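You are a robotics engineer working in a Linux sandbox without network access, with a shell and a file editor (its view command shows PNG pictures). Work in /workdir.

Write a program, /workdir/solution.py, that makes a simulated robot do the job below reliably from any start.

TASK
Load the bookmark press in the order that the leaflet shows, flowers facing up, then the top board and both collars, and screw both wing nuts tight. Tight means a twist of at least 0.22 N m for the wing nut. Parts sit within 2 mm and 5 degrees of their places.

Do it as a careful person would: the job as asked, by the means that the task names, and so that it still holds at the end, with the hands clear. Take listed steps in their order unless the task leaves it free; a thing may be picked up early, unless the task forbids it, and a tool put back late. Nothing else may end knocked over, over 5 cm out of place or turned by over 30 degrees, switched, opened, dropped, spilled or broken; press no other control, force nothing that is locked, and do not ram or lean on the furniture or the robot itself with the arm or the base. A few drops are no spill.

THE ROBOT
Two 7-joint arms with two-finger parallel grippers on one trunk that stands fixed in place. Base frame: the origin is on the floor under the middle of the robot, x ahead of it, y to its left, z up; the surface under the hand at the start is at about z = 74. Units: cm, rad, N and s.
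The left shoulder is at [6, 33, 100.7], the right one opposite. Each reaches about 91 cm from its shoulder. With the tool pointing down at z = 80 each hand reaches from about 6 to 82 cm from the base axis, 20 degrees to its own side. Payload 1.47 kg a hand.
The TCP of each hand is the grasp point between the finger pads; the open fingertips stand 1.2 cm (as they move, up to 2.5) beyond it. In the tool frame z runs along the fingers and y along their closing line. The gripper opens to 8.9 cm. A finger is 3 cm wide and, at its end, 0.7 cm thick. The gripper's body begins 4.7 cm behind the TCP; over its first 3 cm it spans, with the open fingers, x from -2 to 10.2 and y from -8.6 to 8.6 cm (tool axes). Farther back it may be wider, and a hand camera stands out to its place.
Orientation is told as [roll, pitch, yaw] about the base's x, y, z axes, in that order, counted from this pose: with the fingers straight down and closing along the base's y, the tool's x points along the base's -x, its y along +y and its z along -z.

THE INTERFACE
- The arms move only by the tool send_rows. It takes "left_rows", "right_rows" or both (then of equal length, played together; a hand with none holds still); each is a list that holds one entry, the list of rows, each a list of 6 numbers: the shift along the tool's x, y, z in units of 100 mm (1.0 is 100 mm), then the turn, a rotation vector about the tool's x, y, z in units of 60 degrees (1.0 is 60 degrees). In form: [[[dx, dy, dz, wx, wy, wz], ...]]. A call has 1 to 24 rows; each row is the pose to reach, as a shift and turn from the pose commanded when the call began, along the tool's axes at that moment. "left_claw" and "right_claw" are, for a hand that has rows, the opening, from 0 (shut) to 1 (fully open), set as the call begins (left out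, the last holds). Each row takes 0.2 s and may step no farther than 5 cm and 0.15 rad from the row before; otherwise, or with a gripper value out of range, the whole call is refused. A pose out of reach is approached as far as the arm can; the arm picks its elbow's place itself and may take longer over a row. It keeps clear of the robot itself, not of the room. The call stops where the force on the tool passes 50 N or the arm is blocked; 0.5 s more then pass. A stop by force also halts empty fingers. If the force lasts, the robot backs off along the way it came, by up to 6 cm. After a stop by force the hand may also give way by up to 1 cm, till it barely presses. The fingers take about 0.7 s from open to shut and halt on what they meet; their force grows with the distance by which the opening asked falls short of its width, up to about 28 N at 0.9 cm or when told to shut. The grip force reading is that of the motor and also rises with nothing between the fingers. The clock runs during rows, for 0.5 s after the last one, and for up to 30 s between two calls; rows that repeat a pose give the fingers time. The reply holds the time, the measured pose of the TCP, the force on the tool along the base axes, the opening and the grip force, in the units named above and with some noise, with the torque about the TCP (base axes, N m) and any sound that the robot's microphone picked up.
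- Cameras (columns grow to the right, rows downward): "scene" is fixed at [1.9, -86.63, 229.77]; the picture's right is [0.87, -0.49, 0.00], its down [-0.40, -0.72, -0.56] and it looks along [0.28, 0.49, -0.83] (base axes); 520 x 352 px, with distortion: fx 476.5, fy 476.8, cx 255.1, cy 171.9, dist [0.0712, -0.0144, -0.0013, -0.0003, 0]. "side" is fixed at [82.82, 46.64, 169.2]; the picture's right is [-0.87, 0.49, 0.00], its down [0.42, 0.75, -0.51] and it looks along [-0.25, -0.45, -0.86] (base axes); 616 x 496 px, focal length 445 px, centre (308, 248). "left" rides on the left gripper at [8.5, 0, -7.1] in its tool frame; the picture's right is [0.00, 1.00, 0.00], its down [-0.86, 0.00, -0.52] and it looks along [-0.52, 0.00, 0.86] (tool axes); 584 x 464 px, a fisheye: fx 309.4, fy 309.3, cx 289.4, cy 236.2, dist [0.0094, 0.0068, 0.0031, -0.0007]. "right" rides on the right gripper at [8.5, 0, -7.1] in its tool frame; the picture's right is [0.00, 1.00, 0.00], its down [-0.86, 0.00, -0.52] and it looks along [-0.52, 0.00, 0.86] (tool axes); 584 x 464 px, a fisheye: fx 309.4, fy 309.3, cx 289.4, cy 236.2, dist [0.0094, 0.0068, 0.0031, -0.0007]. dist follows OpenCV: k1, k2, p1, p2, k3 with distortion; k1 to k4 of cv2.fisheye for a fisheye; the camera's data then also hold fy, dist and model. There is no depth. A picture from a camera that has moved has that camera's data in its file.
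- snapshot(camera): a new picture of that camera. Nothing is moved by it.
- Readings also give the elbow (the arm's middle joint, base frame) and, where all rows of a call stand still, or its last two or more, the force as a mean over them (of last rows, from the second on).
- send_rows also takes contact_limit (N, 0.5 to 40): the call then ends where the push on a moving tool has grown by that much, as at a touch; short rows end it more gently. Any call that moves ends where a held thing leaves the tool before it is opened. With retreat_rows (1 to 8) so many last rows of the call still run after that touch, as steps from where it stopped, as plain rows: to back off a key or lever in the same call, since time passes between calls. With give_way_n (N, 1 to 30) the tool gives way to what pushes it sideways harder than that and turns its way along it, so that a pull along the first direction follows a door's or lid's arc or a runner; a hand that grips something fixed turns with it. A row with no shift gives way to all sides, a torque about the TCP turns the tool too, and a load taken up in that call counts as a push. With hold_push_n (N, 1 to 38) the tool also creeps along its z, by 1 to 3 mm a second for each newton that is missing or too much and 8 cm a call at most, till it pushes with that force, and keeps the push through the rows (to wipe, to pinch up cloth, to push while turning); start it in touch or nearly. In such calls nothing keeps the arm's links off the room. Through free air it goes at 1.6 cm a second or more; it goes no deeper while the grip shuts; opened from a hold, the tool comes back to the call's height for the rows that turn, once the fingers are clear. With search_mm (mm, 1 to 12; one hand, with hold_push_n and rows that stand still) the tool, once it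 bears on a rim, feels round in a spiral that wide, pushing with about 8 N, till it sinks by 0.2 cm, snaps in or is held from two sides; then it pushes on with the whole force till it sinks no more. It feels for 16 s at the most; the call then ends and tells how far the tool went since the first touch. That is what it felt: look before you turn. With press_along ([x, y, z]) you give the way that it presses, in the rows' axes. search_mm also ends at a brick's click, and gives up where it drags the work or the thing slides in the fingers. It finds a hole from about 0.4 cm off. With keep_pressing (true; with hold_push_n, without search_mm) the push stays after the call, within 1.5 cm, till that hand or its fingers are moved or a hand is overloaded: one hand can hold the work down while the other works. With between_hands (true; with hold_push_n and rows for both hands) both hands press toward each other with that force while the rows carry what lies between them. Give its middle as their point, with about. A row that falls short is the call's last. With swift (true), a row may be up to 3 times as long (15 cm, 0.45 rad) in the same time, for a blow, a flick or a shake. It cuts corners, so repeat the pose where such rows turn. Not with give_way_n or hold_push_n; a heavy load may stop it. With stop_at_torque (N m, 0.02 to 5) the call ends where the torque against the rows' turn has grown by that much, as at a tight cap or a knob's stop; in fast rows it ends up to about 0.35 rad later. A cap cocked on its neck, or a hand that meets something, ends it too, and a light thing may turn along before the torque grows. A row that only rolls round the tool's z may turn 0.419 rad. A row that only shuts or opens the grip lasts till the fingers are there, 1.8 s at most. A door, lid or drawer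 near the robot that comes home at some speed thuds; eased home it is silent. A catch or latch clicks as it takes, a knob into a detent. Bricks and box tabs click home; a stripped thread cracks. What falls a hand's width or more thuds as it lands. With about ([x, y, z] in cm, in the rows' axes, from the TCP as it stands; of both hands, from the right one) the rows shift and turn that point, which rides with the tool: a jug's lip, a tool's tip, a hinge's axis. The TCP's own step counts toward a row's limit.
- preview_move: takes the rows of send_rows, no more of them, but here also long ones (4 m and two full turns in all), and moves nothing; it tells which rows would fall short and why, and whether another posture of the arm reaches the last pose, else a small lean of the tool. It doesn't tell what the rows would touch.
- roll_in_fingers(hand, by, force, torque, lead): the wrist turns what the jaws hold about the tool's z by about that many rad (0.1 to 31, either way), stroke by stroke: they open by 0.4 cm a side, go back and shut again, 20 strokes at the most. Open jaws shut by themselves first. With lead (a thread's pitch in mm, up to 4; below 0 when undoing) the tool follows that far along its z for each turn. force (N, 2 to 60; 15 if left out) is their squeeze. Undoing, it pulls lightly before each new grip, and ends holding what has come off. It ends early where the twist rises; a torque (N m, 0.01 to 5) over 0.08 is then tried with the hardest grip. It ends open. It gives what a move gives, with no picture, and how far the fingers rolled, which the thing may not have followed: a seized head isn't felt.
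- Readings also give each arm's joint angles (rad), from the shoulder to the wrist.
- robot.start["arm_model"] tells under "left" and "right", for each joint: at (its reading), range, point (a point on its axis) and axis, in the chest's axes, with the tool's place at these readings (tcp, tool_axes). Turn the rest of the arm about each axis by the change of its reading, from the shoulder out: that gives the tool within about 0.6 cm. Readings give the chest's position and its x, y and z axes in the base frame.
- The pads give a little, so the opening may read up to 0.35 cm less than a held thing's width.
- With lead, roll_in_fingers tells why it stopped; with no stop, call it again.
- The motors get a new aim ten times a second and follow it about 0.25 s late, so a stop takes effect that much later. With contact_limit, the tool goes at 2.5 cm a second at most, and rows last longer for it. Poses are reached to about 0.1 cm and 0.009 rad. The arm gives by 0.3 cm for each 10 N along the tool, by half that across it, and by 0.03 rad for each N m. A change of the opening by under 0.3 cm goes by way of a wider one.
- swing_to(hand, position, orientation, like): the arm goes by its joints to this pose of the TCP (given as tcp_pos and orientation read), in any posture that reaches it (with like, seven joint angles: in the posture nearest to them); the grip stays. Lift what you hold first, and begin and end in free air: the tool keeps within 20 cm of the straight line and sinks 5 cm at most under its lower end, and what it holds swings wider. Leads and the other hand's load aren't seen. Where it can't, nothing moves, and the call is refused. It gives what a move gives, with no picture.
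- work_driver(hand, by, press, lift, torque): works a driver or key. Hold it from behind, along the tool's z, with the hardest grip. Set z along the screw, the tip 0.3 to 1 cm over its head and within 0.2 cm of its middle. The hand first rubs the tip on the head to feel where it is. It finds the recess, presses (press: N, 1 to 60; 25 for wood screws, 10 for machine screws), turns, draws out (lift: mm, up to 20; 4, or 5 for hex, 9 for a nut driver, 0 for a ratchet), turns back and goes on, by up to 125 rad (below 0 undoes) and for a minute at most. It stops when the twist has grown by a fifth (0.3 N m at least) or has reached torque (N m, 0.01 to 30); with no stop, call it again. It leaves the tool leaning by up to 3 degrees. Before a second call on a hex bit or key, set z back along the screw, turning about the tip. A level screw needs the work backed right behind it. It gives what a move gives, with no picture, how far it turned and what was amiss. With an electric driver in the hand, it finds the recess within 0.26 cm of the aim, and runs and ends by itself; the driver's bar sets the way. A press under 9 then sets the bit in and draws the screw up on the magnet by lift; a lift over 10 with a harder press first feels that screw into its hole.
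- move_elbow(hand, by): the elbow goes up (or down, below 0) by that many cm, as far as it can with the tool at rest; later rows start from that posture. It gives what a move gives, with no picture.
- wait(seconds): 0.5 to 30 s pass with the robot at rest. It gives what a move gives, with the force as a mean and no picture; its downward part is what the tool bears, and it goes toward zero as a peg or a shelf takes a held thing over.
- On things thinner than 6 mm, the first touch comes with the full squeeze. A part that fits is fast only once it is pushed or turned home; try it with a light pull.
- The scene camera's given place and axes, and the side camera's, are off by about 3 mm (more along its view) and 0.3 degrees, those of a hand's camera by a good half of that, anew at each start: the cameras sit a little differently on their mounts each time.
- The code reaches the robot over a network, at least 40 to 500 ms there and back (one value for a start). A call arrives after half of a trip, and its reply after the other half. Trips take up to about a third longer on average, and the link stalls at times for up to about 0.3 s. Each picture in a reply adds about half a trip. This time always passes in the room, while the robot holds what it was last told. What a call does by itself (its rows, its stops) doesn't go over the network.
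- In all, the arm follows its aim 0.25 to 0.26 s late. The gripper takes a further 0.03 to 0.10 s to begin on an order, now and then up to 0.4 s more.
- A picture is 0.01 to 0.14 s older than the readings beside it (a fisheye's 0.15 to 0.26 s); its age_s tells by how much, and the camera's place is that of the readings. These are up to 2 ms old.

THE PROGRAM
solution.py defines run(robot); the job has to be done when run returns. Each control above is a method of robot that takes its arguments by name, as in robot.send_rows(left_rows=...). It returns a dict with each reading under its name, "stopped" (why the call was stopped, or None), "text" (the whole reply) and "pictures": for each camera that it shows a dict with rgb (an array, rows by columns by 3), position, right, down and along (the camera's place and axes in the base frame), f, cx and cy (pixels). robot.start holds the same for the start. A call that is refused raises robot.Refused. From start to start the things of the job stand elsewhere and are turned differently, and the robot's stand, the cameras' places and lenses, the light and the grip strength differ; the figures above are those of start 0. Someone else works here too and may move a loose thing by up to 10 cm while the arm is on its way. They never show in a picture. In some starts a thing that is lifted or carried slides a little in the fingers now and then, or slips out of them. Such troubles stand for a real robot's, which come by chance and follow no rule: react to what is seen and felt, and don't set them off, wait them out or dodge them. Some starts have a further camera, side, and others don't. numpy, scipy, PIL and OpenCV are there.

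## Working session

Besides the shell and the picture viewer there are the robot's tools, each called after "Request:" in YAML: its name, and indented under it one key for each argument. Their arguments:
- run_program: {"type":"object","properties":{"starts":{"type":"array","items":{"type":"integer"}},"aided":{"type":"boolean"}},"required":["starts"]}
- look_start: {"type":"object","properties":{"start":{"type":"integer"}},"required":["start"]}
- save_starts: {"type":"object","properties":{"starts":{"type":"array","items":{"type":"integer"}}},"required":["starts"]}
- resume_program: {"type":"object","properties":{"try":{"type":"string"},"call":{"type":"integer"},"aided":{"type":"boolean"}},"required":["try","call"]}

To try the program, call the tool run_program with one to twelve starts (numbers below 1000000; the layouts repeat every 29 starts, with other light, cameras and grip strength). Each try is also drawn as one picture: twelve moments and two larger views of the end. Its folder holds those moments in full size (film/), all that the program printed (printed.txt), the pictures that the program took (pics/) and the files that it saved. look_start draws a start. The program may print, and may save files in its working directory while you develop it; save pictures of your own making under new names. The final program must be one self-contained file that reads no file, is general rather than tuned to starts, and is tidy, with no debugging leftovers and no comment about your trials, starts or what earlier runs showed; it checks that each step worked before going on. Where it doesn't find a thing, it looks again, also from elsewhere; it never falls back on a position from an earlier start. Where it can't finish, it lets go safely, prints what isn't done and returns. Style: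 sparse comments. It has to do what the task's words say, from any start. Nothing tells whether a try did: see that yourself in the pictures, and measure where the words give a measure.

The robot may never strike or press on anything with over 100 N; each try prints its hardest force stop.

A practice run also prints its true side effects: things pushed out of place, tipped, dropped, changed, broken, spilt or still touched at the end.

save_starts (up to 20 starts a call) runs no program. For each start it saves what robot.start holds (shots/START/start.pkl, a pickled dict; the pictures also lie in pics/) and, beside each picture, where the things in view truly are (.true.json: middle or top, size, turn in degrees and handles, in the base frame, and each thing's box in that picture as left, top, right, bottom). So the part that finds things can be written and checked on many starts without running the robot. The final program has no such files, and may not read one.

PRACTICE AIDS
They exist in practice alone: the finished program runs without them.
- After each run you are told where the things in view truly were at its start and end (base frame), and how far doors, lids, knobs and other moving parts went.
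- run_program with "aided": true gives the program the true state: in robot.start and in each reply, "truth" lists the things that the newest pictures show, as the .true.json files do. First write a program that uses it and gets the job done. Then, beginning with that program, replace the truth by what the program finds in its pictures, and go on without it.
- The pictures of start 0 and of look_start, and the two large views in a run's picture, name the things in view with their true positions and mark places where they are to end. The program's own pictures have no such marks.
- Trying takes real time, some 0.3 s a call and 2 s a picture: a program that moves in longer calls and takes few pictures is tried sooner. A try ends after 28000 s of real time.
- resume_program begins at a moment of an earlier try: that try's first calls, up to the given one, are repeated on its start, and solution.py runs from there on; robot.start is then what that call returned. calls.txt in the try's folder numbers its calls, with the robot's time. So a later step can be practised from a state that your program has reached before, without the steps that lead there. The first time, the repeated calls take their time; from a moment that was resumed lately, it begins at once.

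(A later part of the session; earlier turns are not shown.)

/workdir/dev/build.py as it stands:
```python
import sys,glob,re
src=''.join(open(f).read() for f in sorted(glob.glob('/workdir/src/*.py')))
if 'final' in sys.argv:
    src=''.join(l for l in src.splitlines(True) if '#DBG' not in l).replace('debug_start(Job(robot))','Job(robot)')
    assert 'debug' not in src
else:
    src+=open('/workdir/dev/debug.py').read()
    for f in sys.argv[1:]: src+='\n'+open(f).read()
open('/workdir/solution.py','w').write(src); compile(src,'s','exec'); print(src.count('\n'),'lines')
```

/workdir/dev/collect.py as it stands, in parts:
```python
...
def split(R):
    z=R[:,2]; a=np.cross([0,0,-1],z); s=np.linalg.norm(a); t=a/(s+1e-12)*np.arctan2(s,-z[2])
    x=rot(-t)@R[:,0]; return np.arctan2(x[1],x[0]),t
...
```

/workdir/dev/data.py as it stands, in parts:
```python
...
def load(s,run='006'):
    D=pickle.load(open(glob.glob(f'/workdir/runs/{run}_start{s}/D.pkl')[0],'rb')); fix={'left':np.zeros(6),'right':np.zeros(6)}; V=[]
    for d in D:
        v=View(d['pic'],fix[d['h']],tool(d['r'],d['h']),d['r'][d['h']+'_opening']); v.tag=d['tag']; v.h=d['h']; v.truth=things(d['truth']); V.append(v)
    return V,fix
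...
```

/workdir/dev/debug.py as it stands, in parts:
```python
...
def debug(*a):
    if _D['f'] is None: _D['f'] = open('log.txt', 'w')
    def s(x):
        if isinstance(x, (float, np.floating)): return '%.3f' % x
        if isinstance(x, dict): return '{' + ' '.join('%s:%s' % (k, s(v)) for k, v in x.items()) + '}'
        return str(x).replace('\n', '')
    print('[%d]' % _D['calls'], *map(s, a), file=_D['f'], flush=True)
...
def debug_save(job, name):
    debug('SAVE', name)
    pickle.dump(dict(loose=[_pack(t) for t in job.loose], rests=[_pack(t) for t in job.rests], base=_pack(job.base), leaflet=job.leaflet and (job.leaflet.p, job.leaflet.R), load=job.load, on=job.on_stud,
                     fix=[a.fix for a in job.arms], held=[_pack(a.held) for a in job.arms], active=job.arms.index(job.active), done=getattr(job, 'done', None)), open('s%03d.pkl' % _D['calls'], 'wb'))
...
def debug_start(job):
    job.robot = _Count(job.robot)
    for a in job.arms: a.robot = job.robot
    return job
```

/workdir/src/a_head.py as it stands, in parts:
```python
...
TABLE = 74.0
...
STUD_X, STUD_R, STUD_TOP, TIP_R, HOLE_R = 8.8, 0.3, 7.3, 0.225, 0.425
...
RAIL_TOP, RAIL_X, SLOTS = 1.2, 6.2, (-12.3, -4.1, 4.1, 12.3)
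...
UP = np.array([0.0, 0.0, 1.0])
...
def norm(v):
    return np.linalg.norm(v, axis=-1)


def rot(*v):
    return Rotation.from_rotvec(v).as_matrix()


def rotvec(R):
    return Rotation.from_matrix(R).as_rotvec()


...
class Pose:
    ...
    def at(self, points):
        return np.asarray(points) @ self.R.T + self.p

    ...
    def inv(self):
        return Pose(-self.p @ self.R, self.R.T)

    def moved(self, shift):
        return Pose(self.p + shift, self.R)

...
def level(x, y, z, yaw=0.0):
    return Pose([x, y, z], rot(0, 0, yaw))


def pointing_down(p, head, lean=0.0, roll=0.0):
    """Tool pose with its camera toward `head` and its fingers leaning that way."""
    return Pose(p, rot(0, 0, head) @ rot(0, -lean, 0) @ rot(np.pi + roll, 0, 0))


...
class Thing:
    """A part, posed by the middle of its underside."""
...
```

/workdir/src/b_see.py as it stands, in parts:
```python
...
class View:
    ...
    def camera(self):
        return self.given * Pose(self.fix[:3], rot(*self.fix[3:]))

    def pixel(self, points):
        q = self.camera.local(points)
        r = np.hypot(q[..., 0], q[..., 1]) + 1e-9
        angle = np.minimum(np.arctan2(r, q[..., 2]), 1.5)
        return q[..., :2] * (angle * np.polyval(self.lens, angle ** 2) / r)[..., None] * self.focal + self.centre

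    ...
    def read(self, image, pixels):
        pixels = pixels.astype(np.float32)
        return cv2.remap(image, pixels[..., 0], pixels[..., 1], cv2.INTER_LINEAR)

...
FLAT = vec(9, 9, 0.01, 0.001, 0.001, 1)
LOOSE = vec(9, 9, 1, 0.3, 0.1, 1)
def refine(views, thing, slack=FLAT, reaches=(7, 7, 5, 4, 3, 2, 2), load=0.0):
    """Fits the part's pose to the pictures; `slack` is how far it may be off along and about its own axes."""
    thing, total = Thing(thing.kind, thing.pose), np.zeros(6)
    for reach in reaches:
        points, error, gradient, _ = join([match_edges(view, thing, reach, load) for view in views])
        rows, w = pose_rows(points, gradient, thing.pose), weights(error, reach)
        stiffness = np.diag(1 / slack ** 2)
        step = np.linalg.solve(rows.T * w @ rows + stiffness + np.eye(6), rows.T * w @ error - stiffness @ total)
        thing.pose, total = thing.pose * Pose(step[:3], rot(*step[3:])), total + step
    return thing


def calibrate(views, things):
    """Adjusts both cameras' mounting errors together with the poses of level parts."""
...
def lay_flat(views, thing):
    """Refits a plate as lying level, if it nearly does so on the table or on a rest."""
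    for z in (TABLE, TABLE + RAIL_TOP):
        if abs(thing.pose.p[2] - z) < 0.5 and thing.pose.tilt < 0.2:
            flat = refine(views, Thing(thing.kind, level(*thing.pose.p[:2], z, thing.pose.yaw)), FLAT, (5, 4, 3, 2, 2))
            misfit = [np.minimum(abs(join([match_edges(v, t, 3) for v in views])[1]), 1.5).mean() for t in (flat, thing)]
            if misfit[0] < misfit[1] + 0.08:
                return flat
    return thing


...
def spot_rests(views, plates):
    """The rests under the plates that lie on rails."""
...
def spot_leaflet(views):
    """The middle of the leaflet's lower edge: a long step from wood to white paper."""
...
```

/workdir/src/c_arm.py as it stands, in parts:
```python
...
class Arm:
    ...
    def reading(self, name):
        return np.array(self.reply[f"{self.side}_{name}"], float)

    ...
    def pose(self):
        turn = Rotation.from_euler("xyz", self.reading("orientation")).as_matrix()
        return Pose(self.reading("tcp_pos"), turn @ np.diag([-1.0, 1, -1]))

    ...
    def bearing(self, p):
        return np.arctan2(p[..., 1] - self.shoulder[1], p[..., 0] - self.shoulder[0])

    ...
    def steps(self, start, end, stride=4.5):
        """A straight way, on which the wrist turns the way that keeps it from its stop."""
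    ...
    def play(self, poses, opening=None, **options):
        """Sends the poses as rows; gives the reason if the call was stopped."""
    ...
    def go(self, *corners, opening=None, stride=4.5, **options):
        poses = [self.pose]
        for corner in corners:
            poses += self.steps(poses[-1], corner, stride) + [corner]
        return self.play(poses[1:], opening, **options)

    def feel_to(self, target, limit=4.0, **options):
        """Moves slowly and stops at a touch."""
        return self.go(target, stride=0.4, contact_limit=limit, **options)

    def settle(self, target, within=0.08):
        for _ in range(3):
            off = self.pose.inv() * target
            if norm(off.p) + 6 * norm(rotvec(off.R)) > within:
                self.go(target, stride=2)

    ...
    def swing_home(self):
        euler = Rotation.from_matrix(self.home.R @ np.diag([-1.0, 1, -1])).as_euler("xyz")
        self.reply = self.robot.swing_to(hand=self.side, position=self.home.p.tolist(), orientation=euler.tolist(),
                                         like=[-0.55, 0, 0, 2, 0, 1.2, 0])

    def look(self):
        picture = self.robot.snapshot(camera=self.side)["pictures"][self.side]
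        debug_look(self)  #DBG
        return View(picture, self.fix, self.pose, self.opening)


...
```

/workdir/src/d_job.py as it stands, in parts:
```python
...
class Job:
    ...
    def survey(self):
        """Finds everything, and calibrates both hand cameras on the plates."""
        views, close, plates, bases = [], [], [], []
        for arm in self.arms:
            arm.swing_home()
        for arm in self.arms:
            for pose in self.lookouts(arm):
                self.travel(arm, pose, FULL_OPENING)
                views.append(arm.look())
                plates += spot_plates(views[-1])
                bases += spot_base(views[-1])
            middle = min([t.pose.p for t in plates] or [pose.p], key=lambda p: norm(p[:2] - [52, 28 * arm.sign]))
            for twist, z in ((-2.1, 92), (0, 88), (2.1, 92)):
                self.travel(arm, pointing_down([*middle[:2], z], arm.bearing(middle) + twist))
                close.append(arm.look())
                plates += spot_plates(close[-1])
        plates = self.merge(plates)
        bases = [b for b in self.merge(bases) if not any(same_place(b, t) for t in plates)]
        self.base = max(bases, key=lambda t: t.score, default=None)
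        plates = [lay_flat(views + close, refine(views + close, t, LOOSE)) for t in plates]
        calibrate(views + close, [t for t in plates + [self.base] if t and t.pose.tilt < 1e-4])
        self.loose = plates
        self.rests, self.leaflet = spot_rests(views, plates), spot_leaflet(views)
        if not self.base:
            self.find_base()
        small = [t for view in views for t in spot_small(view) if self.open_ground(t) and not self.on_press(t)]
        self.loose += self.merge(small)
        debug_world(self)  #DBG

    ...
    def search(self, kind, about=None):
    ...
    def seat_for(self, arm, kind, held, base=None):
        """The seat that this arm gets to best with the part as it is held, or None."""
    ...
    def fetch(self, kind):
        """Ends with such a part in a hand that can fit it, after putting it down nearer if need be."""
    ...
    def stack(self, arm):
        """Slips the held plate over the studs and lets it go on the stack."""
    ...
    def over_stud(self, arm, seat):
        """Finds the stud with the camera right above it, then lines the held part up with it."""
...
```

Request:
resume_program:
  try: "008_start0"
  call: 324

```text
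start 0: the program ran to its end; ended at 535 s after 23 calls; force stops 0; side effects: none; picture: runs/009_start0/film.png
truly, at the start (base frame, cm): press base middle [45.9, 0.6, 77.6], turned -161.0 degrees; felt pad middle [66.6, 26.7, 75.4], turned -99.0 degrees; pink blotter middle [51.1, -30.3, 75.3], turned -81.0 degrees; corrugated card middle [50.4, 29.4, 75.4], turned -99.0 degrees; white blotter middle [58.5, 28.1, 75.3], turned -99.0 degrees; corrugated card middle [59.2, -29.0, 75.4], turned -81.0 degrees; blue blotter middle [43.0, -31.6, 75.3], turned -81.0 degrees; felt pad middle [67.3, -27.6, 75.4], turned -81.0 degrees; top board middle [74.7, 25.4, 75.8], turned -99.0 degrees; brass collar middle [88.3, 27.1, 74.5], turned -155.0 degrees; brass collar middle [60.9, -2.5, 74.5], turned 4.0 degrees; wing nut middle [77.2, 3.5, 75.0], turned 58.0 degrees; wing nut middle [71.4, 8.8, 75.0], turned -34.0 degrees; layer rest middle [62.5, 27.4, 74.6], turned -99.0 degrees; layer rest middle [55.1, -29.6, 74.6], turned -81.0 degrees
truly, at the end (base frame, cm): press base middle [45.8, 0.7, 77.6], turned -161.0 degrees; felt pad middle [66.6, 26.7, 75.4], turned -99.0 degrees; pink blotter middle [45.7, 0.7, 76.2], turned 19.0 degrees; corrugated card middle [50.4, 29.4, 75.4], turned -99.0 degrees; white blotter middle [45.9, 0.6, 76.9], turned -161.0 degrees; corrugated card middle [45.8, 0.5, 76.6], turned 19.0 degrees; blue blotter middle [45.3, 2.9, 77.2], turned 3.0 degrees; felt pad middle [45.9, 0.7, 75.8], turned 19.0 degrees; top board middle [74.7, 25.4, 75.8], turned -99.0 degrees; brass collar middle [88.3, 27.1, 74.5], turned -155.0 degrees; brass collar middle [60.9, -2.5, 74.5], turned 4.0 degrees; wing nut middle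 [77.2, 3.5, 75.0], turned 58.0 degrees; wing nut middle [71.4, 8.8, 75.0], turned -34.0 degrees; layer rest middle [62.5, 27.4, 74.6], turned -99.0 degrees; layer rest middle [55.4, -29.6, 74.6], turned -81.0 degrees; leaflet middle [94.4, 1.9, 87.3], turned -90.0 degrees
[54.079  3.385 81.298]
```

```bash
cd /workdir; python - <<'E'
import re
s=open('src/d_job.py').read()
old=s[s.index("        plates = [lay_flat(views + close, refine(views + close, t, LOOSE)) for t in plates]"):s.index("        self.rests, self.leaflet = spot_rests")]
new='''        views, wide = views + close, views
        on_rails = [Thing(t.kind, level(*t.pose.p[:2], TABLE + RAIL_TOP, t.pose.yaw)) for t in plates
                    if t.kind != "board" and abs(t.pose.p[2] - TABLE - RAIL_TOP) < 0.7 and t.pose.tilt < 0.1]
        calibrate(views, on_rails + [self.base] * bool(self.base))
        self.loose = plates = [lay_flat(views, refine(views, t, LOOSE)) for t in plates]
'''
s=s.replace(old,new).replace("spot_rests(views, plates), spot_leaflet(views)","spot_rests(wide, plates), spot_leaflet(wide)").replace("small = [t for view in views for t in spot_small","small = [t for view in wide for t in spot_small")
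open('src/d_job.py','w').write(s)
s=open('src/b_see.py').read()
s=s.replace("thing, total = Thing(thing.kind, thing.pose), np.zeros(6)","thing, total = Thing(thing.kind, thing.pose, thing.score), np.zeros(6)")
s=s.replace("flat = refine(views, Thing(thing.kind, level(*thing.pose.p[:2], z, thing.pose.yaw)), FLAT, (5, 4, 3, 2, 2))","flat = Thing(thing.kind, level(*thing.pose.p[:2], z, thing.pose.yaw), thing.score)\n            flat = refine(views, flat, FLAT, (5, 4, 3, 2, 2))")
open('src/b_see.py','w').write(s)
E
cat > dev/x_nut1.py <<'E'
def run(robot):
    job = debug_start(Job(robot))
    job.survey()
    job.load = 3.9; job.on_stud = {-1: ['collar'], 1: ['collar']}
    job.in_hand = lambda arm, view: 1.0
    arm = job.fetch('nut')
    debug('heldpose', arm.held.pose.p, arm.held.pose.R)
    seat = job.seat_for(arm, "nut", arm.held.pose)
    end = job.over_stud(arm, seat)
    tip = job.base.pose.at([end * STUD_X, 0, STUD_TOP])
    debug_save(job, 'nut')
    def tool(z, tw):
        R = pointing_down(tip, arm.bearing(tip) + tw).R
        return Pose(np.r_[tip[:2], z] - R @ arm.held.pose.p, R)
    arm.go(tool(tip[2] + 0.5, 1.57)); arm.settle(tool(tip[2] + 0.5, 1.57))
    arm.look()
    arm.feel_to(tool(tip[2] - 0.6, 1.57), 3)
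    debug('touch', (arm.pose * arm.held.pose).p - tip, arm.reading('joint angles'))
    arm.look()
    def roll(a, n=8, wait=0):
        p = arm.pose
        return [p] * wait + [Pose(p.p, rot(0, 0, a * (i + 1) / n) @ p.R) for i in range(n)]
    for k in range(6):
        arm.play(roll(-np.pi, 8, 3), 0, hold_push_n=4, stop_at_torque=0.15)
        debug('turned', (arm.pose * arm.held.pose).p - tip, arm.reading('joint angles')[6], arm.reply['text'][-600:] if k == 0 else '')
        arm.look()
        arm.play(roll(np.pi, 8, 3), 5.0)
        arm.look()
E
python dev/build.py dev/x_nut1.py
```

```text
1264 lines
```

Request:
run_program:
  starts: [0]

```text
start 0: the program crashed; ended at 96 s after 34 calls; force stops 0; side effects: none; picture: runs/010_start0/film.png
truly, at the start (base frame, cm): press base middle [45.9, 0.6, 77.6], turned -161.0 degrees; felt pad middle [66.6, 26.7, 75.4], turned -99.0 degrees; pink blotter middle [51.1, -30.3, 75.3], turned -81.0 degrees; corrugated card middle [50.4, 29.4, 75.4], turned -99.0 degrees; white blotter middle [58.5, 28.1, 75.3], turned -99.0 degrees; corrugated card middle [59.2, -29.0, 75.4], turned -81.0 degrees; blue blotter middle [43.0, -31.6, 75.3], turned -81.0 degrees; felt pad middle [67.3, -27.6, 75.4], turned -81.0 degrees; top board middle [74.7, 25.4, 75.8], turned -99.0 degrees; brass collar middle [88.3, 27.1, 74.5], turned -155.0 degrees; brass collar middle [60.9, -2.5, 74.5], turned 4.0 degrees; wing nut middle [77.2, 3.5, 75.0], turned 58.0 degrees; wing nut middle [71.4, 8.8, 75.0], turned -34.0 degrees; layer rest middle [62.5, 27.4, 74.6], turned -99.0 degrees; layer rest middle [55.1, -29.6, 74.6], turned -81.0 degrees
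truly, at the end (base frame, cm): press base middle [45.9, 0.6, 77.6], turned -161.0 degrees; felt pad middle [66.6, 26.7, 75.4], turned -99.0 degrees; pink blotter middle [51.1, -30.3, 75.3], turned -81.0 degrees; corrugated card middle [50.4, 29.4, 75.4], turned -99.0 degrees; white blotter middle [58.5, 28.1, 75.3], turned -99.0 degrees; corrugated card middle [59.2, -29.0, 75.4], turned -81.0 degrees; blue blotter middle [43.0, -31.6, 75.3], turned -81.0 degrees; felt pad middle [67.3, -27.6, 75.4], turned -81.0 degrees; top board middle [74.7, 25.4, 75.8], turned -99.0 degrees; brass collar middle [88.3, 27.1, 74.5], turned -155.0 degrees; brass collar middle [60.9, -2.5, 74.5], turned 4.0 degrees; wing nut middle [77.2, 3.5, 75.0], turned 58.0 degrees; wing nut middle [78.4, 7.0, 75.0], turned -47.0 degrees; layer rest middle [62.5, 27.4, 74.6], turned -99.0 degrees; leaflet middle [94.4, 1.9, 87.3], turned -90.0 degrees; layer rest middle [55.1, -29.6, 74.6], turned -81.0 degrees
Traceback (most recent call last):
  File "solution.py", line 1242, in run
    arm = job.fetch('nut')
  File "solution.py", line 1049, in fetch
    if self.take(arm, grip, thing):
       ~~~~~~~~~^^^^^^^^^^^^^^^^^^
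  File "solution.py", line 987, in take
    raise Lost
<run_path>.Lost
```

```bash
cd /workdir; grep -v ' mv ' runs/010_start0/log.txt | cut -c1-220; python - <<'E'
s=open('dev/x_nut1.py').read()
s=s.replace("    arm = job.fetch('nut')\n","""    try:
        arm = job.fetch('nut')
    except Lost:
        job.search('nut', job.last_seen); arm = job.fetch('nut')
""")
open('dev/x_nut1.py','w').write(s)
E
python dev/build.py dev/x_nut1.py
```

```text
[31]  thing felt [ 67.233 -27.672  75.195] yaw 99 tilt 0.0 4.869
[31]  thing felt [66.566 26.715 75.201] yaw 81 tilt 0.1 4.948
[31]  thing board [74.658 25.349 75.214] yaw 80 tilt 0.1 2.972
[31]  thing card [ 59.152 -28.994  75.204] yaw 99 tilt 0.0 6.959
[31]  thing pink [ 51.061 -30.322  75.2  ] yaw 99 tilt 0.0 6.000
[31]  thing white [58.474 28.047 75.208] yaw 81 tilt 0.0 5.833
[31]  thing blue [ 42.975 -31.658  75.208] yaw 99 tilt 0.0 5.974
[31]  thing card [50.377 29.408 75.202] yaw 81 tilt 0.1 4.854
[31]  thing collar [60.835 -2.643 74.   ] yaw 0 tilt 0.0 7.372
[31]  thing nut [71.372  8.747 74.   ] yaw 146 tilt 0.0 3.396
[31]  thing nut [77.132  3.531 74.   ] yaw 57 tilt 0.0 3.118
[31]  thing collar [88.34  27.118 74.   ] yaw 0 tilt 0.0 2.593
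[31]  thing rest [ 55.097 -29.67   74.   ] yaw 99 tilt 0.0 8.000
[31]  thing rest [62.522 27.389 74.   ] yaw 81 tilt 0.1 8.000
[31]  thing base [45.87   0.603 73.996] yaw 19 tilt 0.0 3.796
[31] leaflet [84.5  2.  74. ] fix [array([-0.007, -0.045, -0.139, -0.001,  0.001, -0.001]), array([ 0.08 ,  0.072, -0.327, -0.002, -0.004,  0.003])]
[31] fetch nut [71.372  8.747 74.   ] left True 0 0 [-0.    -0.     2.727]
[34] seen nut NOT
1267 lines
```

Request:
run_program:
  starts: [0]

```text
start 0: the program ran to its end; ended at 184 s after 81 calls; force stops 0; side effects: none; picture: runs/011_start0/film.png
truly, at the start (base frame, cm): press base middle [45.9, 0.6, 77.6], turned -161.0 degrees; felt pad middle [66.6, 26.7, 75.4], turned -99.0 degrees; pink blotter middle [51.1, -30.3, 75.3], turned -81.0 degrees; corrugated card middle [50.4, 29.4, 75.4], turned -99.0 degrees; white blotter middle [58.5, 28.1, 75.3], turned -99.0 degrees; corrugated card middle [59.2, -29.0, 75.4], turned -81.0 degrees; blue blotter middle [43.0, -31.6, 75.3], turned -81.0 degrees; felt pad middle [67.3, -27.6, 75.4], turned -81.0 degrees; top board middle [74.7, 25.4, 75.8], turned -99.0 degrees; brass collar middle [88.3, 27.1, 74.5], turned -155.0 degrees; brass collar middle [60.9, -2.5, 74.5], turned 4.0 degrees; wing nut middle [77.2, 3.5, 75.0], turned 58.0 degrees; wing nut middle [71.4, 8.8, 75.0], turned -34.0 degrees; layer rest middle [62.5, 27.4, 74.6], turned -99.0 degrees; layer rest middle [55.1, -29.6, 74.6], turned -81.0 degrees
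truly, at the end (base frame, cm): press base middle [46.1, -0.4, 77.6], turned -167.0 degrees; felt pad middle [66.6, 26.7, 75.4], turned -99.0 degrees; pink blotter middle [51.1, -30.3, 75.3], turned -81.0 degrees; corrugated card middle [50.4, 29.4, 75.4], turned -99.0 degrees; white blotter middle [58.5, 28.1, 75.3], turned -99.0 degrees; corrugated card middle [59.2, -29.0, 75.4], turned -81.0 degrees; blue blotter middle [43.0, -31.6, 75.3], turned -81.0 degrees; felt pad middle [67.3, -27.6, 75.4], turned -81.0 degrees; top board middle [74.7, 25.4, 75.8], turned -99.0 degrees; brass collar middle [88.3, 27.1, 74.5], turned -155.0 degrees; brass collar middle [60.9, -2.5, 74.5], turned 4.0 degrees; wing nut middle [77.2, 3.5, 75.0], turned 58.0 degrees; wing nut middle [37.5, -2.4, 81.8], turned 42.0 degrees; layer rest middle [55.1, -29.6, 74.6], turned -81.0 degrees; layer rest middle [62.5, 27.4, 74.6], turned -99.0 degrees
```

```bash
cd /workdir; sed -n '/fetch nut/,$p' runs/011_start0/log.txt | cut -c1-900; tail -30 runs/011_start0/calls.txt | tr '\n' ';'
```

```text
[31] fetch nut [71.379  8.725 74.   ] left True 0 0 [-0.    -0.     2.727]
[32]  mv r 21 [ 26.85 -45.81 101.95] err [-0.15  0.19 -0.05] op 8.87 F [ 0.4 -0.5  0.2] Tz 0.02   
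[33]  mv l 15 [71.49  8.77 81.49] err [ 0.11  0.05 -0.24] op 8.85 F [-0.6 -0.5 -0.6] Tz -0.01 {left_claw:1.000}  
[34] seen nut [71.5    8.717 74.003] [ 0.121 -0.008  0.002] dyaw 0.008 tilt 0.000 {0:0.650 1:1.000 2:0.857 3:1.000}
[35]  mv l 2 [71.44  8.79 80.01] err [-0.06  0.07 -0.02] op 3.37 F [-0.1  0.2 -0.3] Tz 0.00 {left_claw:0.384}  
[36]  mv l 10 [71.44  8.7  76.86] err [-0.06 -0.02  0.13] op 3.37 F [-0.1 -0.9 -0.2] Tz -0.02 {contact_limit:4.000}  
[37]  mv l 4 [71.45  8.69 76.82] err [ 0.01 -0.01 -0.04] op 1.48 F [ 0.6 -0.9  1.3] Tz 0.02 {left_claw:0.000}  
[38]  mv l 4 [71.45  8.64 79.33] err [ 0.   -0.05  0.01] op 1.48 F [ 0.5  0.4 -0.6] Tz 0.02   
[40] heldpose [ 0.035 -0.05   2.817] [[-1.    -0.001 -0.003] [-0.001  1.     0.   ] [ 0.003  0.    -1.   ]]
[41]  mv l 13 [31.65  2.72 85.58] err [-0.19  0.02  0.14] op 1.48 F [ 0.  -0.2 -0.2] Tz 0.01   
[43] tip [-0.003 -0.038 -0.001] 0.654 0.900
[44]  mv l 7 [37.56 -2.24 84.35] err [ 0.08  0.04 -0.07] op 1.48 F [ 0.3 -0.4 -0.6] Tz -0.02   
[45] off [[ 0.083  0.032 -0.067]]
[46]  mv l 2 [37.43 -2.28 84.37] err [-0.05 -0.   -0.05] op 1.48 F [ 0.7  0.1 -0.5] Tz 0.03   
[47] off [[-0.047 -0.008 -0.047]]
[48]  mv l 2 [37.54 -2.31 84.35] err [ 0.06 -0.03 -0.07] op 1.48 F [-0.1 -0.6 -0.6] Tz 0.00   
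[49] off [[ 0.063 -0.038 -0.067]]
[50]  mv l 2 [37.47 -2.21 84.44] err [-0.01  0.07  0.02] op 1.48 F [ 0.2 -0.2 -0.6] Tz 0.04   
[51] off [[-0.029  0.074  0.022]]
[52]  mv l 2 [37.48 -2.22 84.46] err [-0.    0.06  0.04] op 1.48 F [0.3 0.1 0. ] Tz -0.01   
[53] off [[0.003 0.052 0.043]]
[53] SAVE nut
[54]  mv l 12 [37.56 -2.32 84.61] err [ 0.02 -0.   -0.  ] op 1.48 F [-1.3 -0.1  0.5] Tz 0.00   
[56]  mv l 4 [37.59 -2.4  84.11] err [ 0.05 -0.08  0.6 ] op 1.48 F [-0.7  0.   0.7] Tz -0.03 {contact_limit:3} stopped in row 3 (left hand): the force on the tool changed by as much as was asked; the commanded pose now lies on the row's line, as far along as the tool got 
[56] touch [ 0.048 -0.075 -0.003] [ 0.859  0.194 -0.017  2.194  0.002  0.756  1.569]
[58]  mv l 11 [37.48 -2.37 83.85] err [-0.11  0.03 -0.26] op 1.48 F [-2.7  1.7  4.8] Tz 0.02 {hold_push_n:4 stop_at_torque:0.150 left_claw:0.000}  
[58] turned [-0.051 -0.18  -0.263] -1.503 p_force: 28.0left_joint angles: [0.508, 0.206, 0.34, 2.203, -0.098, 0.745, -1.503]left_elbow: [14.59, 26.21, 128.4]right_tcp_pos: [26.8, -45.8, 101.97]right_orientation: [-0.001, -0.004, 2.585]right_ft_force: [0.1, 0.2, -0.2]right_wrist_torque: [0.03, 0.01, 0.03]right_opening: 8.87right_grip_force: 0.1right_joint angles: [-0.806, -0.848, 0.176, 2.555, 0.134, 1.431, -0.152]right_elbow: [-5.96, -19.26, 124.29]left joints allow a turn about the tool's z of: [1.571, -4.712]chest position: [-0.01, 0.0, 100.69]chest axes: [[1.0, 0.0, 0.0001], [0.0, 1.0, -0.0001], [-0.0001, 0.0001, 1.0]]
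[60]  mv l 11 [37.48 -2.31 83.61] err [ 0.    0.06 -0.24] op 5.01 F [ 0.  -0.3 -0.6] Tz -0.03 {left_claw:0.564}  
[62]  mv l 11 [37.65 -2.35 83.53] err [ 0.17 -0.04 -0.08] op 1.48 F [1.6 2.  4.2] Tz 0.04 {hold_push_n:4 stop_at_torque:0.150 left_claw:0.000}  
[62] turned [ 0.121 -0.136 -0.583] -1.477 
[64]  mv l 11 [37.55 -2.38 83.43] err [-0.1  -0.03 -0.1 ] op 5.00 F [-0.1  0.8 -0.6] Tz -0.04 {left_claw:0.564}  
[66]  mv l 11 [37.57 -2.37 83.36] err [ 0.02  0.01 -0.07] op 1.46 F [-0.9  0.3  4.7] Tz 0.05 {hold_push_n:4 stop_at_torque:0.150 left_claw:0.000}  
[66] turned [ 0.053 -0.156 -0.753] -1.452 
[68]  mv l 11 [37.61 -2.35 83.31] err [ 0.04  0.02 -0.05] op 4.97 F [-0.7 -0.3  0.2] Tz 0.00 {left_claw:0.564}  
[70]  mv l 11 [37.48 -2.43 83.21] err [-0.13 -0.08 -0.1 ] op 1.46 F [-1.7  0.3  4.8] Tz 0.03 {hold_push_n:4 stop_at_torque:0.150 left_claw:0.000}  
[70] turned [-0.01  -0.226 -0.903] -1.429 
[72]  mv l 11 [37.56 -2.33 83.01] err [ 0.08  0.1  -0.2 ] op 5.00 F [0.3 0.7 0.6] Tz -0.03 {left_claw:0.564}  
[74]  mv l 11 [37.5  -2.38 83.  ] err [-0.06 -0.05 -0.01] op 1.51 F [-2.3 -1.5  4.2] Tz 0.05 {hold_push_n:4 stop_at_torque:0.150 left_claw:0.000}  
[74] turned [ 0.013 -0.192 -1.112] -1.428 
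[76]  mv l 11 [37.54 -2.27 82.84] err [ 0.04  0.11 -0.16] op 4.95 F [-0.8 -0.2 -0.7] Tz -0.01 {left_claw:0.564}  
[78]  mv l 11 [37.49 -2.39 82.83] err [-0.05 -0.12 -0.01] op 1.50 F [-1.1  0.4  4.7] Tz 0.03 {hold_push_n:4 stop_at_torque:0.150 left_claw:0.000}  
[78] turned [ 0.007 -0.206 -1.282] -1.414 
[80]  mv l 11 [37.54 -2.34 82.62] err [ 0.05  0.05 -0.21] op 4.94 F [ 0.2 -0.1  0.3] Tz -0.01 {left_claw:0.564}  
52 125.6 s send_rows;53 125.8 s snapshot;54 129.2 s send_rows;55 129.5 s snapshot;56 131.2 s send_rows;57 131.6 s snapshot;58 135.0 s send_rows;59 135.2 s snapshot;60 139.4 s send_rows;61 139.8 s snapshot;62 143.9 s send_rows;63 144.3 s snapshot;64 148.3 s send_rows;65 148.6 s snapshot;66 152.8 s send_rows;67 153.1 s snapshot;68 157.0 s send_rows;69 157.4 s snapshot;70 161.6 s send_rows;71 161.9 s snapshot;72 165.9 s send_rows;73 166.4 s snapshot;74 170.5 s send_rows;75 170.8 s snapshot;76 174.9 s send_rows;77 175.2 s snapshot;78 179.3 s send_rows;79 179.6 s snapshot;80 183.7 s send_rows;81 184.0 s snapshot;
```

```bash
cd /workdir; cat > dev/mont.py <<'E'
"""mont.py run out callA callB ... [crop=x0,y0,x1,y1] [k=2] [cols=3]: montage of the pictures taken at these calls"""
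import sys,glob,pickle,cv2,numpy as np
run=glob.glob(f'/workdir/runs/{sys.argv[1]}*')[0]; o=dict(a.split('=') for a in sys.argv[3:] if '=' in a); calls=[int(a) for a in sys.argv[3:] if '=' not in a]
L=pickle.load(open(run+'/looks.pkl','rb')); P=sorted(glob.glob(run+'/pics/*.png')); P=P[len(P)-len(L):]
ims=[]
for c in calls:
    i=int(np.argmin([abs(l[0]-c) for l in L])); im=cv2.imread(P[i])
    if 'crop' in o: x0,y0,x1,y1=map(int,o['crop'].split(',')); im=im[y0:y1,x0:x1]
    k=float(o.get('k',1)); im=cv2.resize(im,None,fx=k,fy=k,interpolation=cv2.INTER_CUBIC); cv2.putText(im,str(L[i][0]),(4,16),0,.55,(0,0,255),2); ims.append(im)
n=int(o.get('cols',3))
while len(ims)%n: ims.append(0*ims[0])
cv2.imwrite(f'/workdir/view/{sys.argv[2]}.png',np.vstack([np.hstack(ims[i:i+n]) for i in range(0,len(ims),n)]))
E
python dev/mont.py 011 a 34 43 55 57 59 61 63 79 81 crop=210,170,370,330 k=2.6
```

```text
(no output)
```

View /workdir/view/a.png

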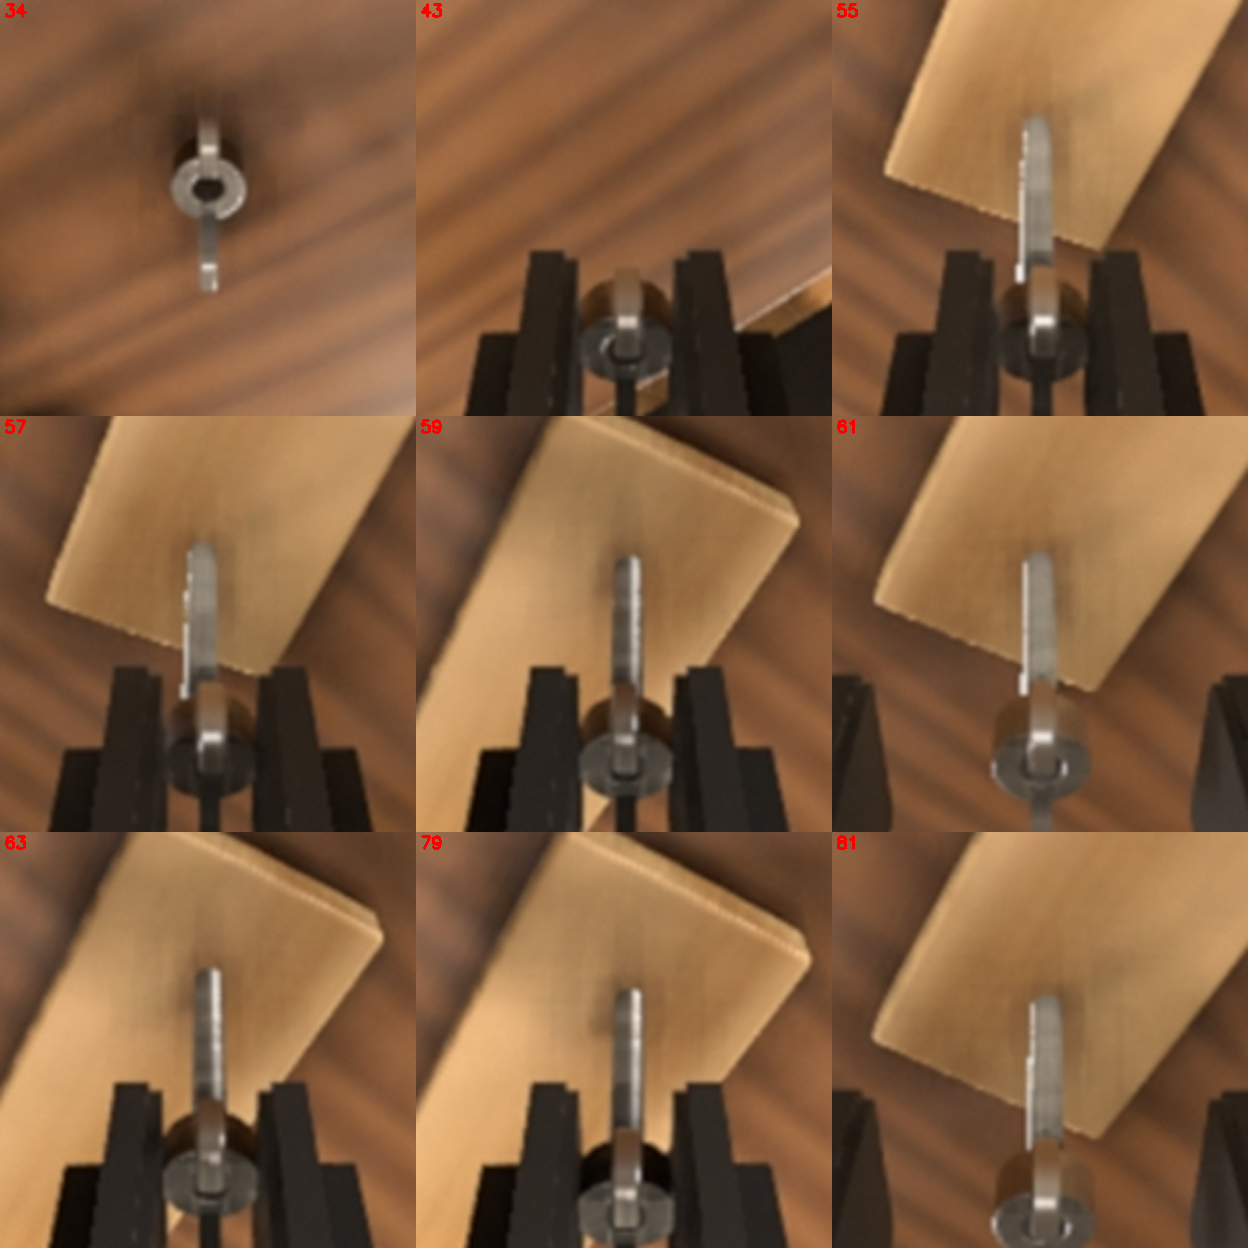

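```bash
cd /workdir; cat > /tmp/leaf.py <<'E'
import sys; sys.path.insert(0,'/workdir/dev')
from data import *
ims=[]
for s in range(30,42):
    V,fix=load(s); SV=[v for v in V if v.tag=='survey']; L=spot_leaflet(SV)
    u,w=np.meshgrid(np.linspace(21,-21,400),np.linspace(1,0,260))
    P=L.at(np.stack([13.4*w,u,26.5*w],-1))
    v=max(SV,key=lambda v:v.read(v.free,v.pixel(P)).mean()-0.001*norm(v.camera.p-P[130,200]))
    ims.append(v.read(v.rgb,v.pixel(P))[...,::-1].astype(np.uint8))
cv2.imwrite('/workdir/view/a.png',np.vstack([np.hstack(ims[i:i+4]) for i in range(0,12,4)]))
E
python /tmp/leaf.py; ls view
```

```text
a.png
b.png
side0.png
side1.png
side2.png
side3.png
side4.png
```

View /workdir/view/a.png

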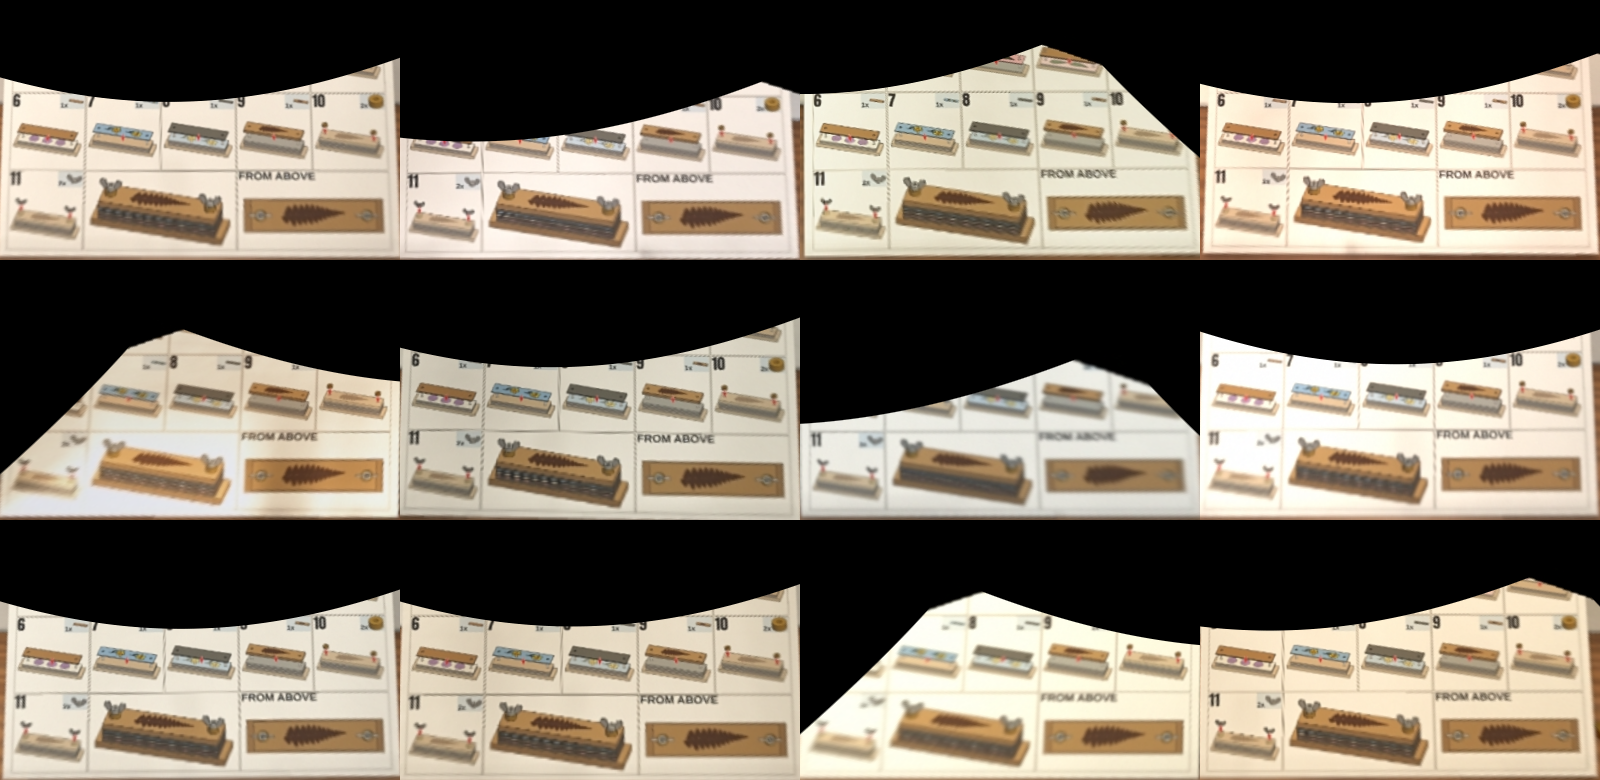

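```bash
cd /workdir; cat > dev/x_dead.py <<'E'
def run(robot):
    job = debug_start(Job(robot)); arm = job.arms[0]
    arm.swing_home()
    cmd = arm.home; out = []
    def mv(T, n, tag, **o):
        nonlocal cmd
        P = arm.steps(cmd, T, n) + [T]
        rows = [np.r_[r.p / 10, rotvec(r.R) / (np.pi / 3)].tolist() for r in [cmd.inv() * p for p in P]]
        arm.reply = job.robot.send_rows(left_rows=[rows], **o); cmd = T
        debug(tag, len(P), arm.pose.p - T.p, rotvec(arm.pose.R @ T.R.T) * 100)
    debug('home', arm.pose.p - cmd.p, rotvec(arm.pose.R @ cmd.R.T) * 100)
    rng = np.random.default_rng(0)
    for c, head in (([50, 5, 85], 0.3), ([68, 20, 85], -1.5)):
        T = pointing_down(c, head)
        mv(T, 4.5, 'far')
        for i in range(3): mv(T, 1, 'still')
        for i in range(8): mv(T.moved(rng.normal(0, .05, 3)), 1, 'tiny')
        for i in range(4):
            mv(T.moved(-1.8 * UP), .4, 'down', contact_limit=3); mv(T, .4, 'up')
        for i in range(3):
            mv(T.moved(-.5 * UP), .1, 'sdown'); mv(T, .1, 'sup')
        for i in range(3):
            mv(T.moved(rng.normal(0, 3, 3)), 2, 'mid'); mv(T, 2, 'back')
E
python dev/build.py dev/x_dead.py
```

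```text
1259 lines
```

Request:
run_program:
  starts: [0]

```text
start 0: the program ran to its end; ended at 112 s after 65 calls; force stops 0; side effects: none; picture: runs/012_start0/film.png
truly, at the start (base frame, cm): press base middle [45.9, 0.6, 77.6], turned -161.0 degrees; felt pad middle [66.6, 26.7, 75.4], turned -99.0 degrees; pink blotter middle [51.1, -30.3, 75.3], turned -81.0 degrees; corrugated card middle [50.4, 29.4, 75.4], turned -99.0 degrees; white blotter middle [58.5, 28.1, 75.3], turned -99.0 degrees; corrugated card middle [59.2, -29.0, 75.4], turned -81.0 degrees; blue blotter middle [43.0, -31.6, 75.3], turned -81.0 degrees; felt pad middle [67.3, -27.6, 75.4], turned -81.0 degrees; top board middle [74.7, 25.4, 75.8], turned -99.0 degrees; brass collar middle [88.3, 27.1, 74.5], turned -155.0 degrees; brass collar middle [60.9, -2.5, 74.5], turned 4.0 degrees; wing nut middle [77.2, 3.5, 75.0], turned 58.0 degrees; wing nut middle [71.4, 8.8, 75.0], turned -34.0 degrees; layer rest middle [62.5, 27.4, 74.6], turned -99.0 degrees; layer rest middle [55.1, -29.6, 74.6], turned -81.0 degrees
truly, at the end (base frame, cm): press base middle [45.9, 0.6, 77.6], turned -161.0 degrees; felt pad middle [66.6, 26.7, 75.4], turned -99.0 degrees; pink blotter middle [51.1, -30.3, 75.3], turned -81.0 degrees; corrugated card middle [50.4, 29.4, 75.4], turned -99.0 degrees; white blotter middle [58.5, 28.1, 75.3], turned -99.0 degrees; corrugated card middle [59.2, -29.0, 75.4], turned -81.0 degrees; blue blotter middle [43.0, -31.6, 75.3], turned -81.0 degrees; felt pad middle [67.3, -27.6, 75.4], turned -81.0 degrees; top board middle [74.7, 25.4, 75.8], turned -99.0 degrees; brass collar middle [88.3, 27.1, 74.5], turned -155.0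 degrees; brass collar middle [60.9, -2.5, 74.5], turned 4.0 degrees; wing nut middle [77.2, 3.5, 75.0], turned 58.0 degrees; wing nut middle [71.4, 8.8, 75.0], turned -34.0 degrees; layer rest middle [62.5, 27.4, 74.6], turned -99.0 degrees; leaflet middle [94.4, 1.9, 87.3], turned -90.0 degrees; layer rest middle [55.1, -29.6, 74.6], turned -81.0 degrees
```

```bash
cd /workdir; cat runs/012_start0/log.txt
```

```text
[1] home [-0.01 -0.03 -0.01] [ 0.341  0.209 -0.041]
[2] far 13 [-0.1  0.1 -0.2] [ 0.25  -0.132 -0.041]
[3] still 2 [-0.11  0.12 -0.22] [ 0.059 -0.191  0.159]
[4] still 2 [-0.11  0.12 -0.22] [ 0.059 -0.191  0.159]
[5] still 2 [-0.11  0.12 -0.22] [ 0.059 -0.191  0.159]
[6] tiny 2 [-0.046  0.077 -0.142] [ 0.059 -0.191  0.159]
[7] tiny 2 [-0.045  0.107 -0.128] [ 0.059 -0.191  0.159]
[8] tiny 2 [-0.105  0.033 -0.075] [ 0.059 -0.191  0.159]
[9] tiny 2 [-0.037  0.011 -0.102] [ 0.059 -0.191  0.159]
[10] tiny 2 [ 0.016 -0.009 -0.038] [ 0.059 -0.191  0.159]
[11] tiny 2 [-0.063  0.007 -0.084] [ 0.059 -0.191  0.159]
[12] tiny 2 [ 0.029 -0.062 -0.114] [ 0.059 -0.191  0.159]
[13] tiny 2 [ 0.012  0.053 -0.008] [ 0.059 -0.191  0.159]
[14] down 6 [-0.01  0.04  0.  ] [ 0.059 -0.191  0.159]
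[15] up 6 [ 0.   -0.06  0.03] [ 0.059 -0.191  0.159]
[16] down 6 [-0.09 -0.06 -0.06] [ 0.059 -0.191  0.159]
[17] up 6 [-0.03 -0.16  0.01] [ 0.059 -0.191  0.159]
[18] down 6 [-0.06 -0.01  0.09] [ 0.059 -0.191  0.159]
[19] up 6 [0.   0.   0.02] [ 0.059 -0.191  0.159]
[20] down 6 [ 0.04  0.01 -0.05] [ 0.059 -0.191  0.159]
[21] up 6 [ 0.   -0.01 -0.06] [ 0.059 -0.191  0.159]
[22] sdown 6 [ 0.04 -0.02 -0.05] [ 0.059 -0.191  0.159]
[23] sup 6 [ 0.04 -0.02 -0.01] [ 0.059 -0.191  0.159]
[24] sdown 6 [ 0.04 -0.08  0.01] [ 0.059 -0.191  0.159]
[25] sup 6 [ 0.04 -0.08 -0.02] [ 0.059 -0.191  0.159]
[26] sdown 6 [ 0.01 -0.04  0.03] [ 0.059 -0.191  0.159]
[27] sup 6 [ 0.01 -0.07  0.01] [ 0.059 -0.191  0.159]
[28] mid 3 [ 0.04  -0.062 -0.02 ] [ 0.25  -0.132  0.159]
[29] back 3 [0.08 0.04 0.02] [ 0.059 -0.191  0.159]
[30] mid 3 [0.085 0.023 0.109] [ 0.119 -0.382  0.159]
[31] back 3 [-0.06 -0.04  0.03] [ 0.059 -0.191  0.159]
[32] mid 3 [-0.151 -0.012  0.058] [ 0.059 -0.191  0.159]
[33] back 3 [-0.03 -0.01  0.07] [ 0.059 -0.191  0.159]
[34] far 14 [-0.01  0.    0.04] [-0.199 -0.014  0.141]
[35] still 2 [-0.02  0.    0.05] [-0.199 -0.014  0.241]
[36] still 2 [-0.02 -0.01  0.05] [-0.199 -0.014  0.241]
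[37] still 2 [-0.02  0.    0.05] [-0.199 -0.014  0.241]
[38] tiny 2 [-0.047 -0.011  0.032] [-0.199 -0.014  0.241]
[39] tiny 2 [-0.047 -0.074 -0.009] [-0.199 -0.014  0.241]
[40] tiny 2 [0.005 0.043 0.054] [-0.199 -0.014  0.241]
[41] tiny 2 [-0.007 -0.069  0.007] [-0.199 -0.014  0.241]
[42] tiny 2 [ 0.016 -0.003  0.052] [-0.199 -0.014  0.241]
[43] tiny 2 [ 0.01  -0.006 -0.008] [-0.199 -0.014  0.241]
[44] tiny 2 [-0.01  -0.03   0.077] [-0.199 -0.014  0.241]
[45] tiny 2 [-0.036 -0.03  -0.041] [-0.199 -0.014  0.241]
[46] down 6 [ 0.06 -0.03  0.04] [-0.199 -0.014  0.241]
[47] up 6 [ 0.06  0.05 -0.03] [-0.199 -0.014  0.241]
[48] down 6 [ 0.07 -0.01  0.02] [ 0.    -0.     0.241]
[49] up 6 [ 0.07 -0.05 -0.01] [-0.199 -0.014  0.241]
[50] down 6 [-0.01 -0.03 -0.02] [-0.199 -0.014  0.241]
[51] up 6 [ 0.08 -0.02  0.06] [-0.185 -0.214  0.241]
[52] down 6 [ 0.04 -0.04  0.05] [-0.199 -0.014  0.241]
[53] up 6 [ 0.01 -0.01  0.03] [-0.199 -0.014  0.241]
[54] sdown 6 [0.02 0.   0.02] [ 0.    -0.     0.241]
[55] sup 6 [ 0.05 -0.04 -0.02] [-0.199 -0.014  0.241]
[56] sdown 6 [ 0.05 -0.03 -0.01] [ 0.    -0.     0.241]
[57] sup 6 [0.07 0.01 0.06] [-0.199 -0.014  0.241]
[58] sdown 6 [ 0.03 -0.02 -0.02] [ 0.    -0.     0.241]
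[59] sup 6 [0.   0.03 0.07] [-0.199 -0.014  0.241]
[60] mid 4 [-0.108 -0.118 -0.035] [ 0.    -0.     0.241]
[61] back 4 [ 0.07 -0.09 -0.02] [-0.199 -0.014  0.241]
[62] mid 5 [-0.041 -0.031  0.042] [-0.199 -0.014  0.241]
[63] back 5 [-0.05  0.04 -0.11] [-0.199 -0.014  0.241]
[64] mid 2 [-0.102  0.013 -0.044] [ 0.    -0.     0.241]
[65] back 2 [-0.07  0.07 -0.12] [-0.199 -0.014  0.241]
```

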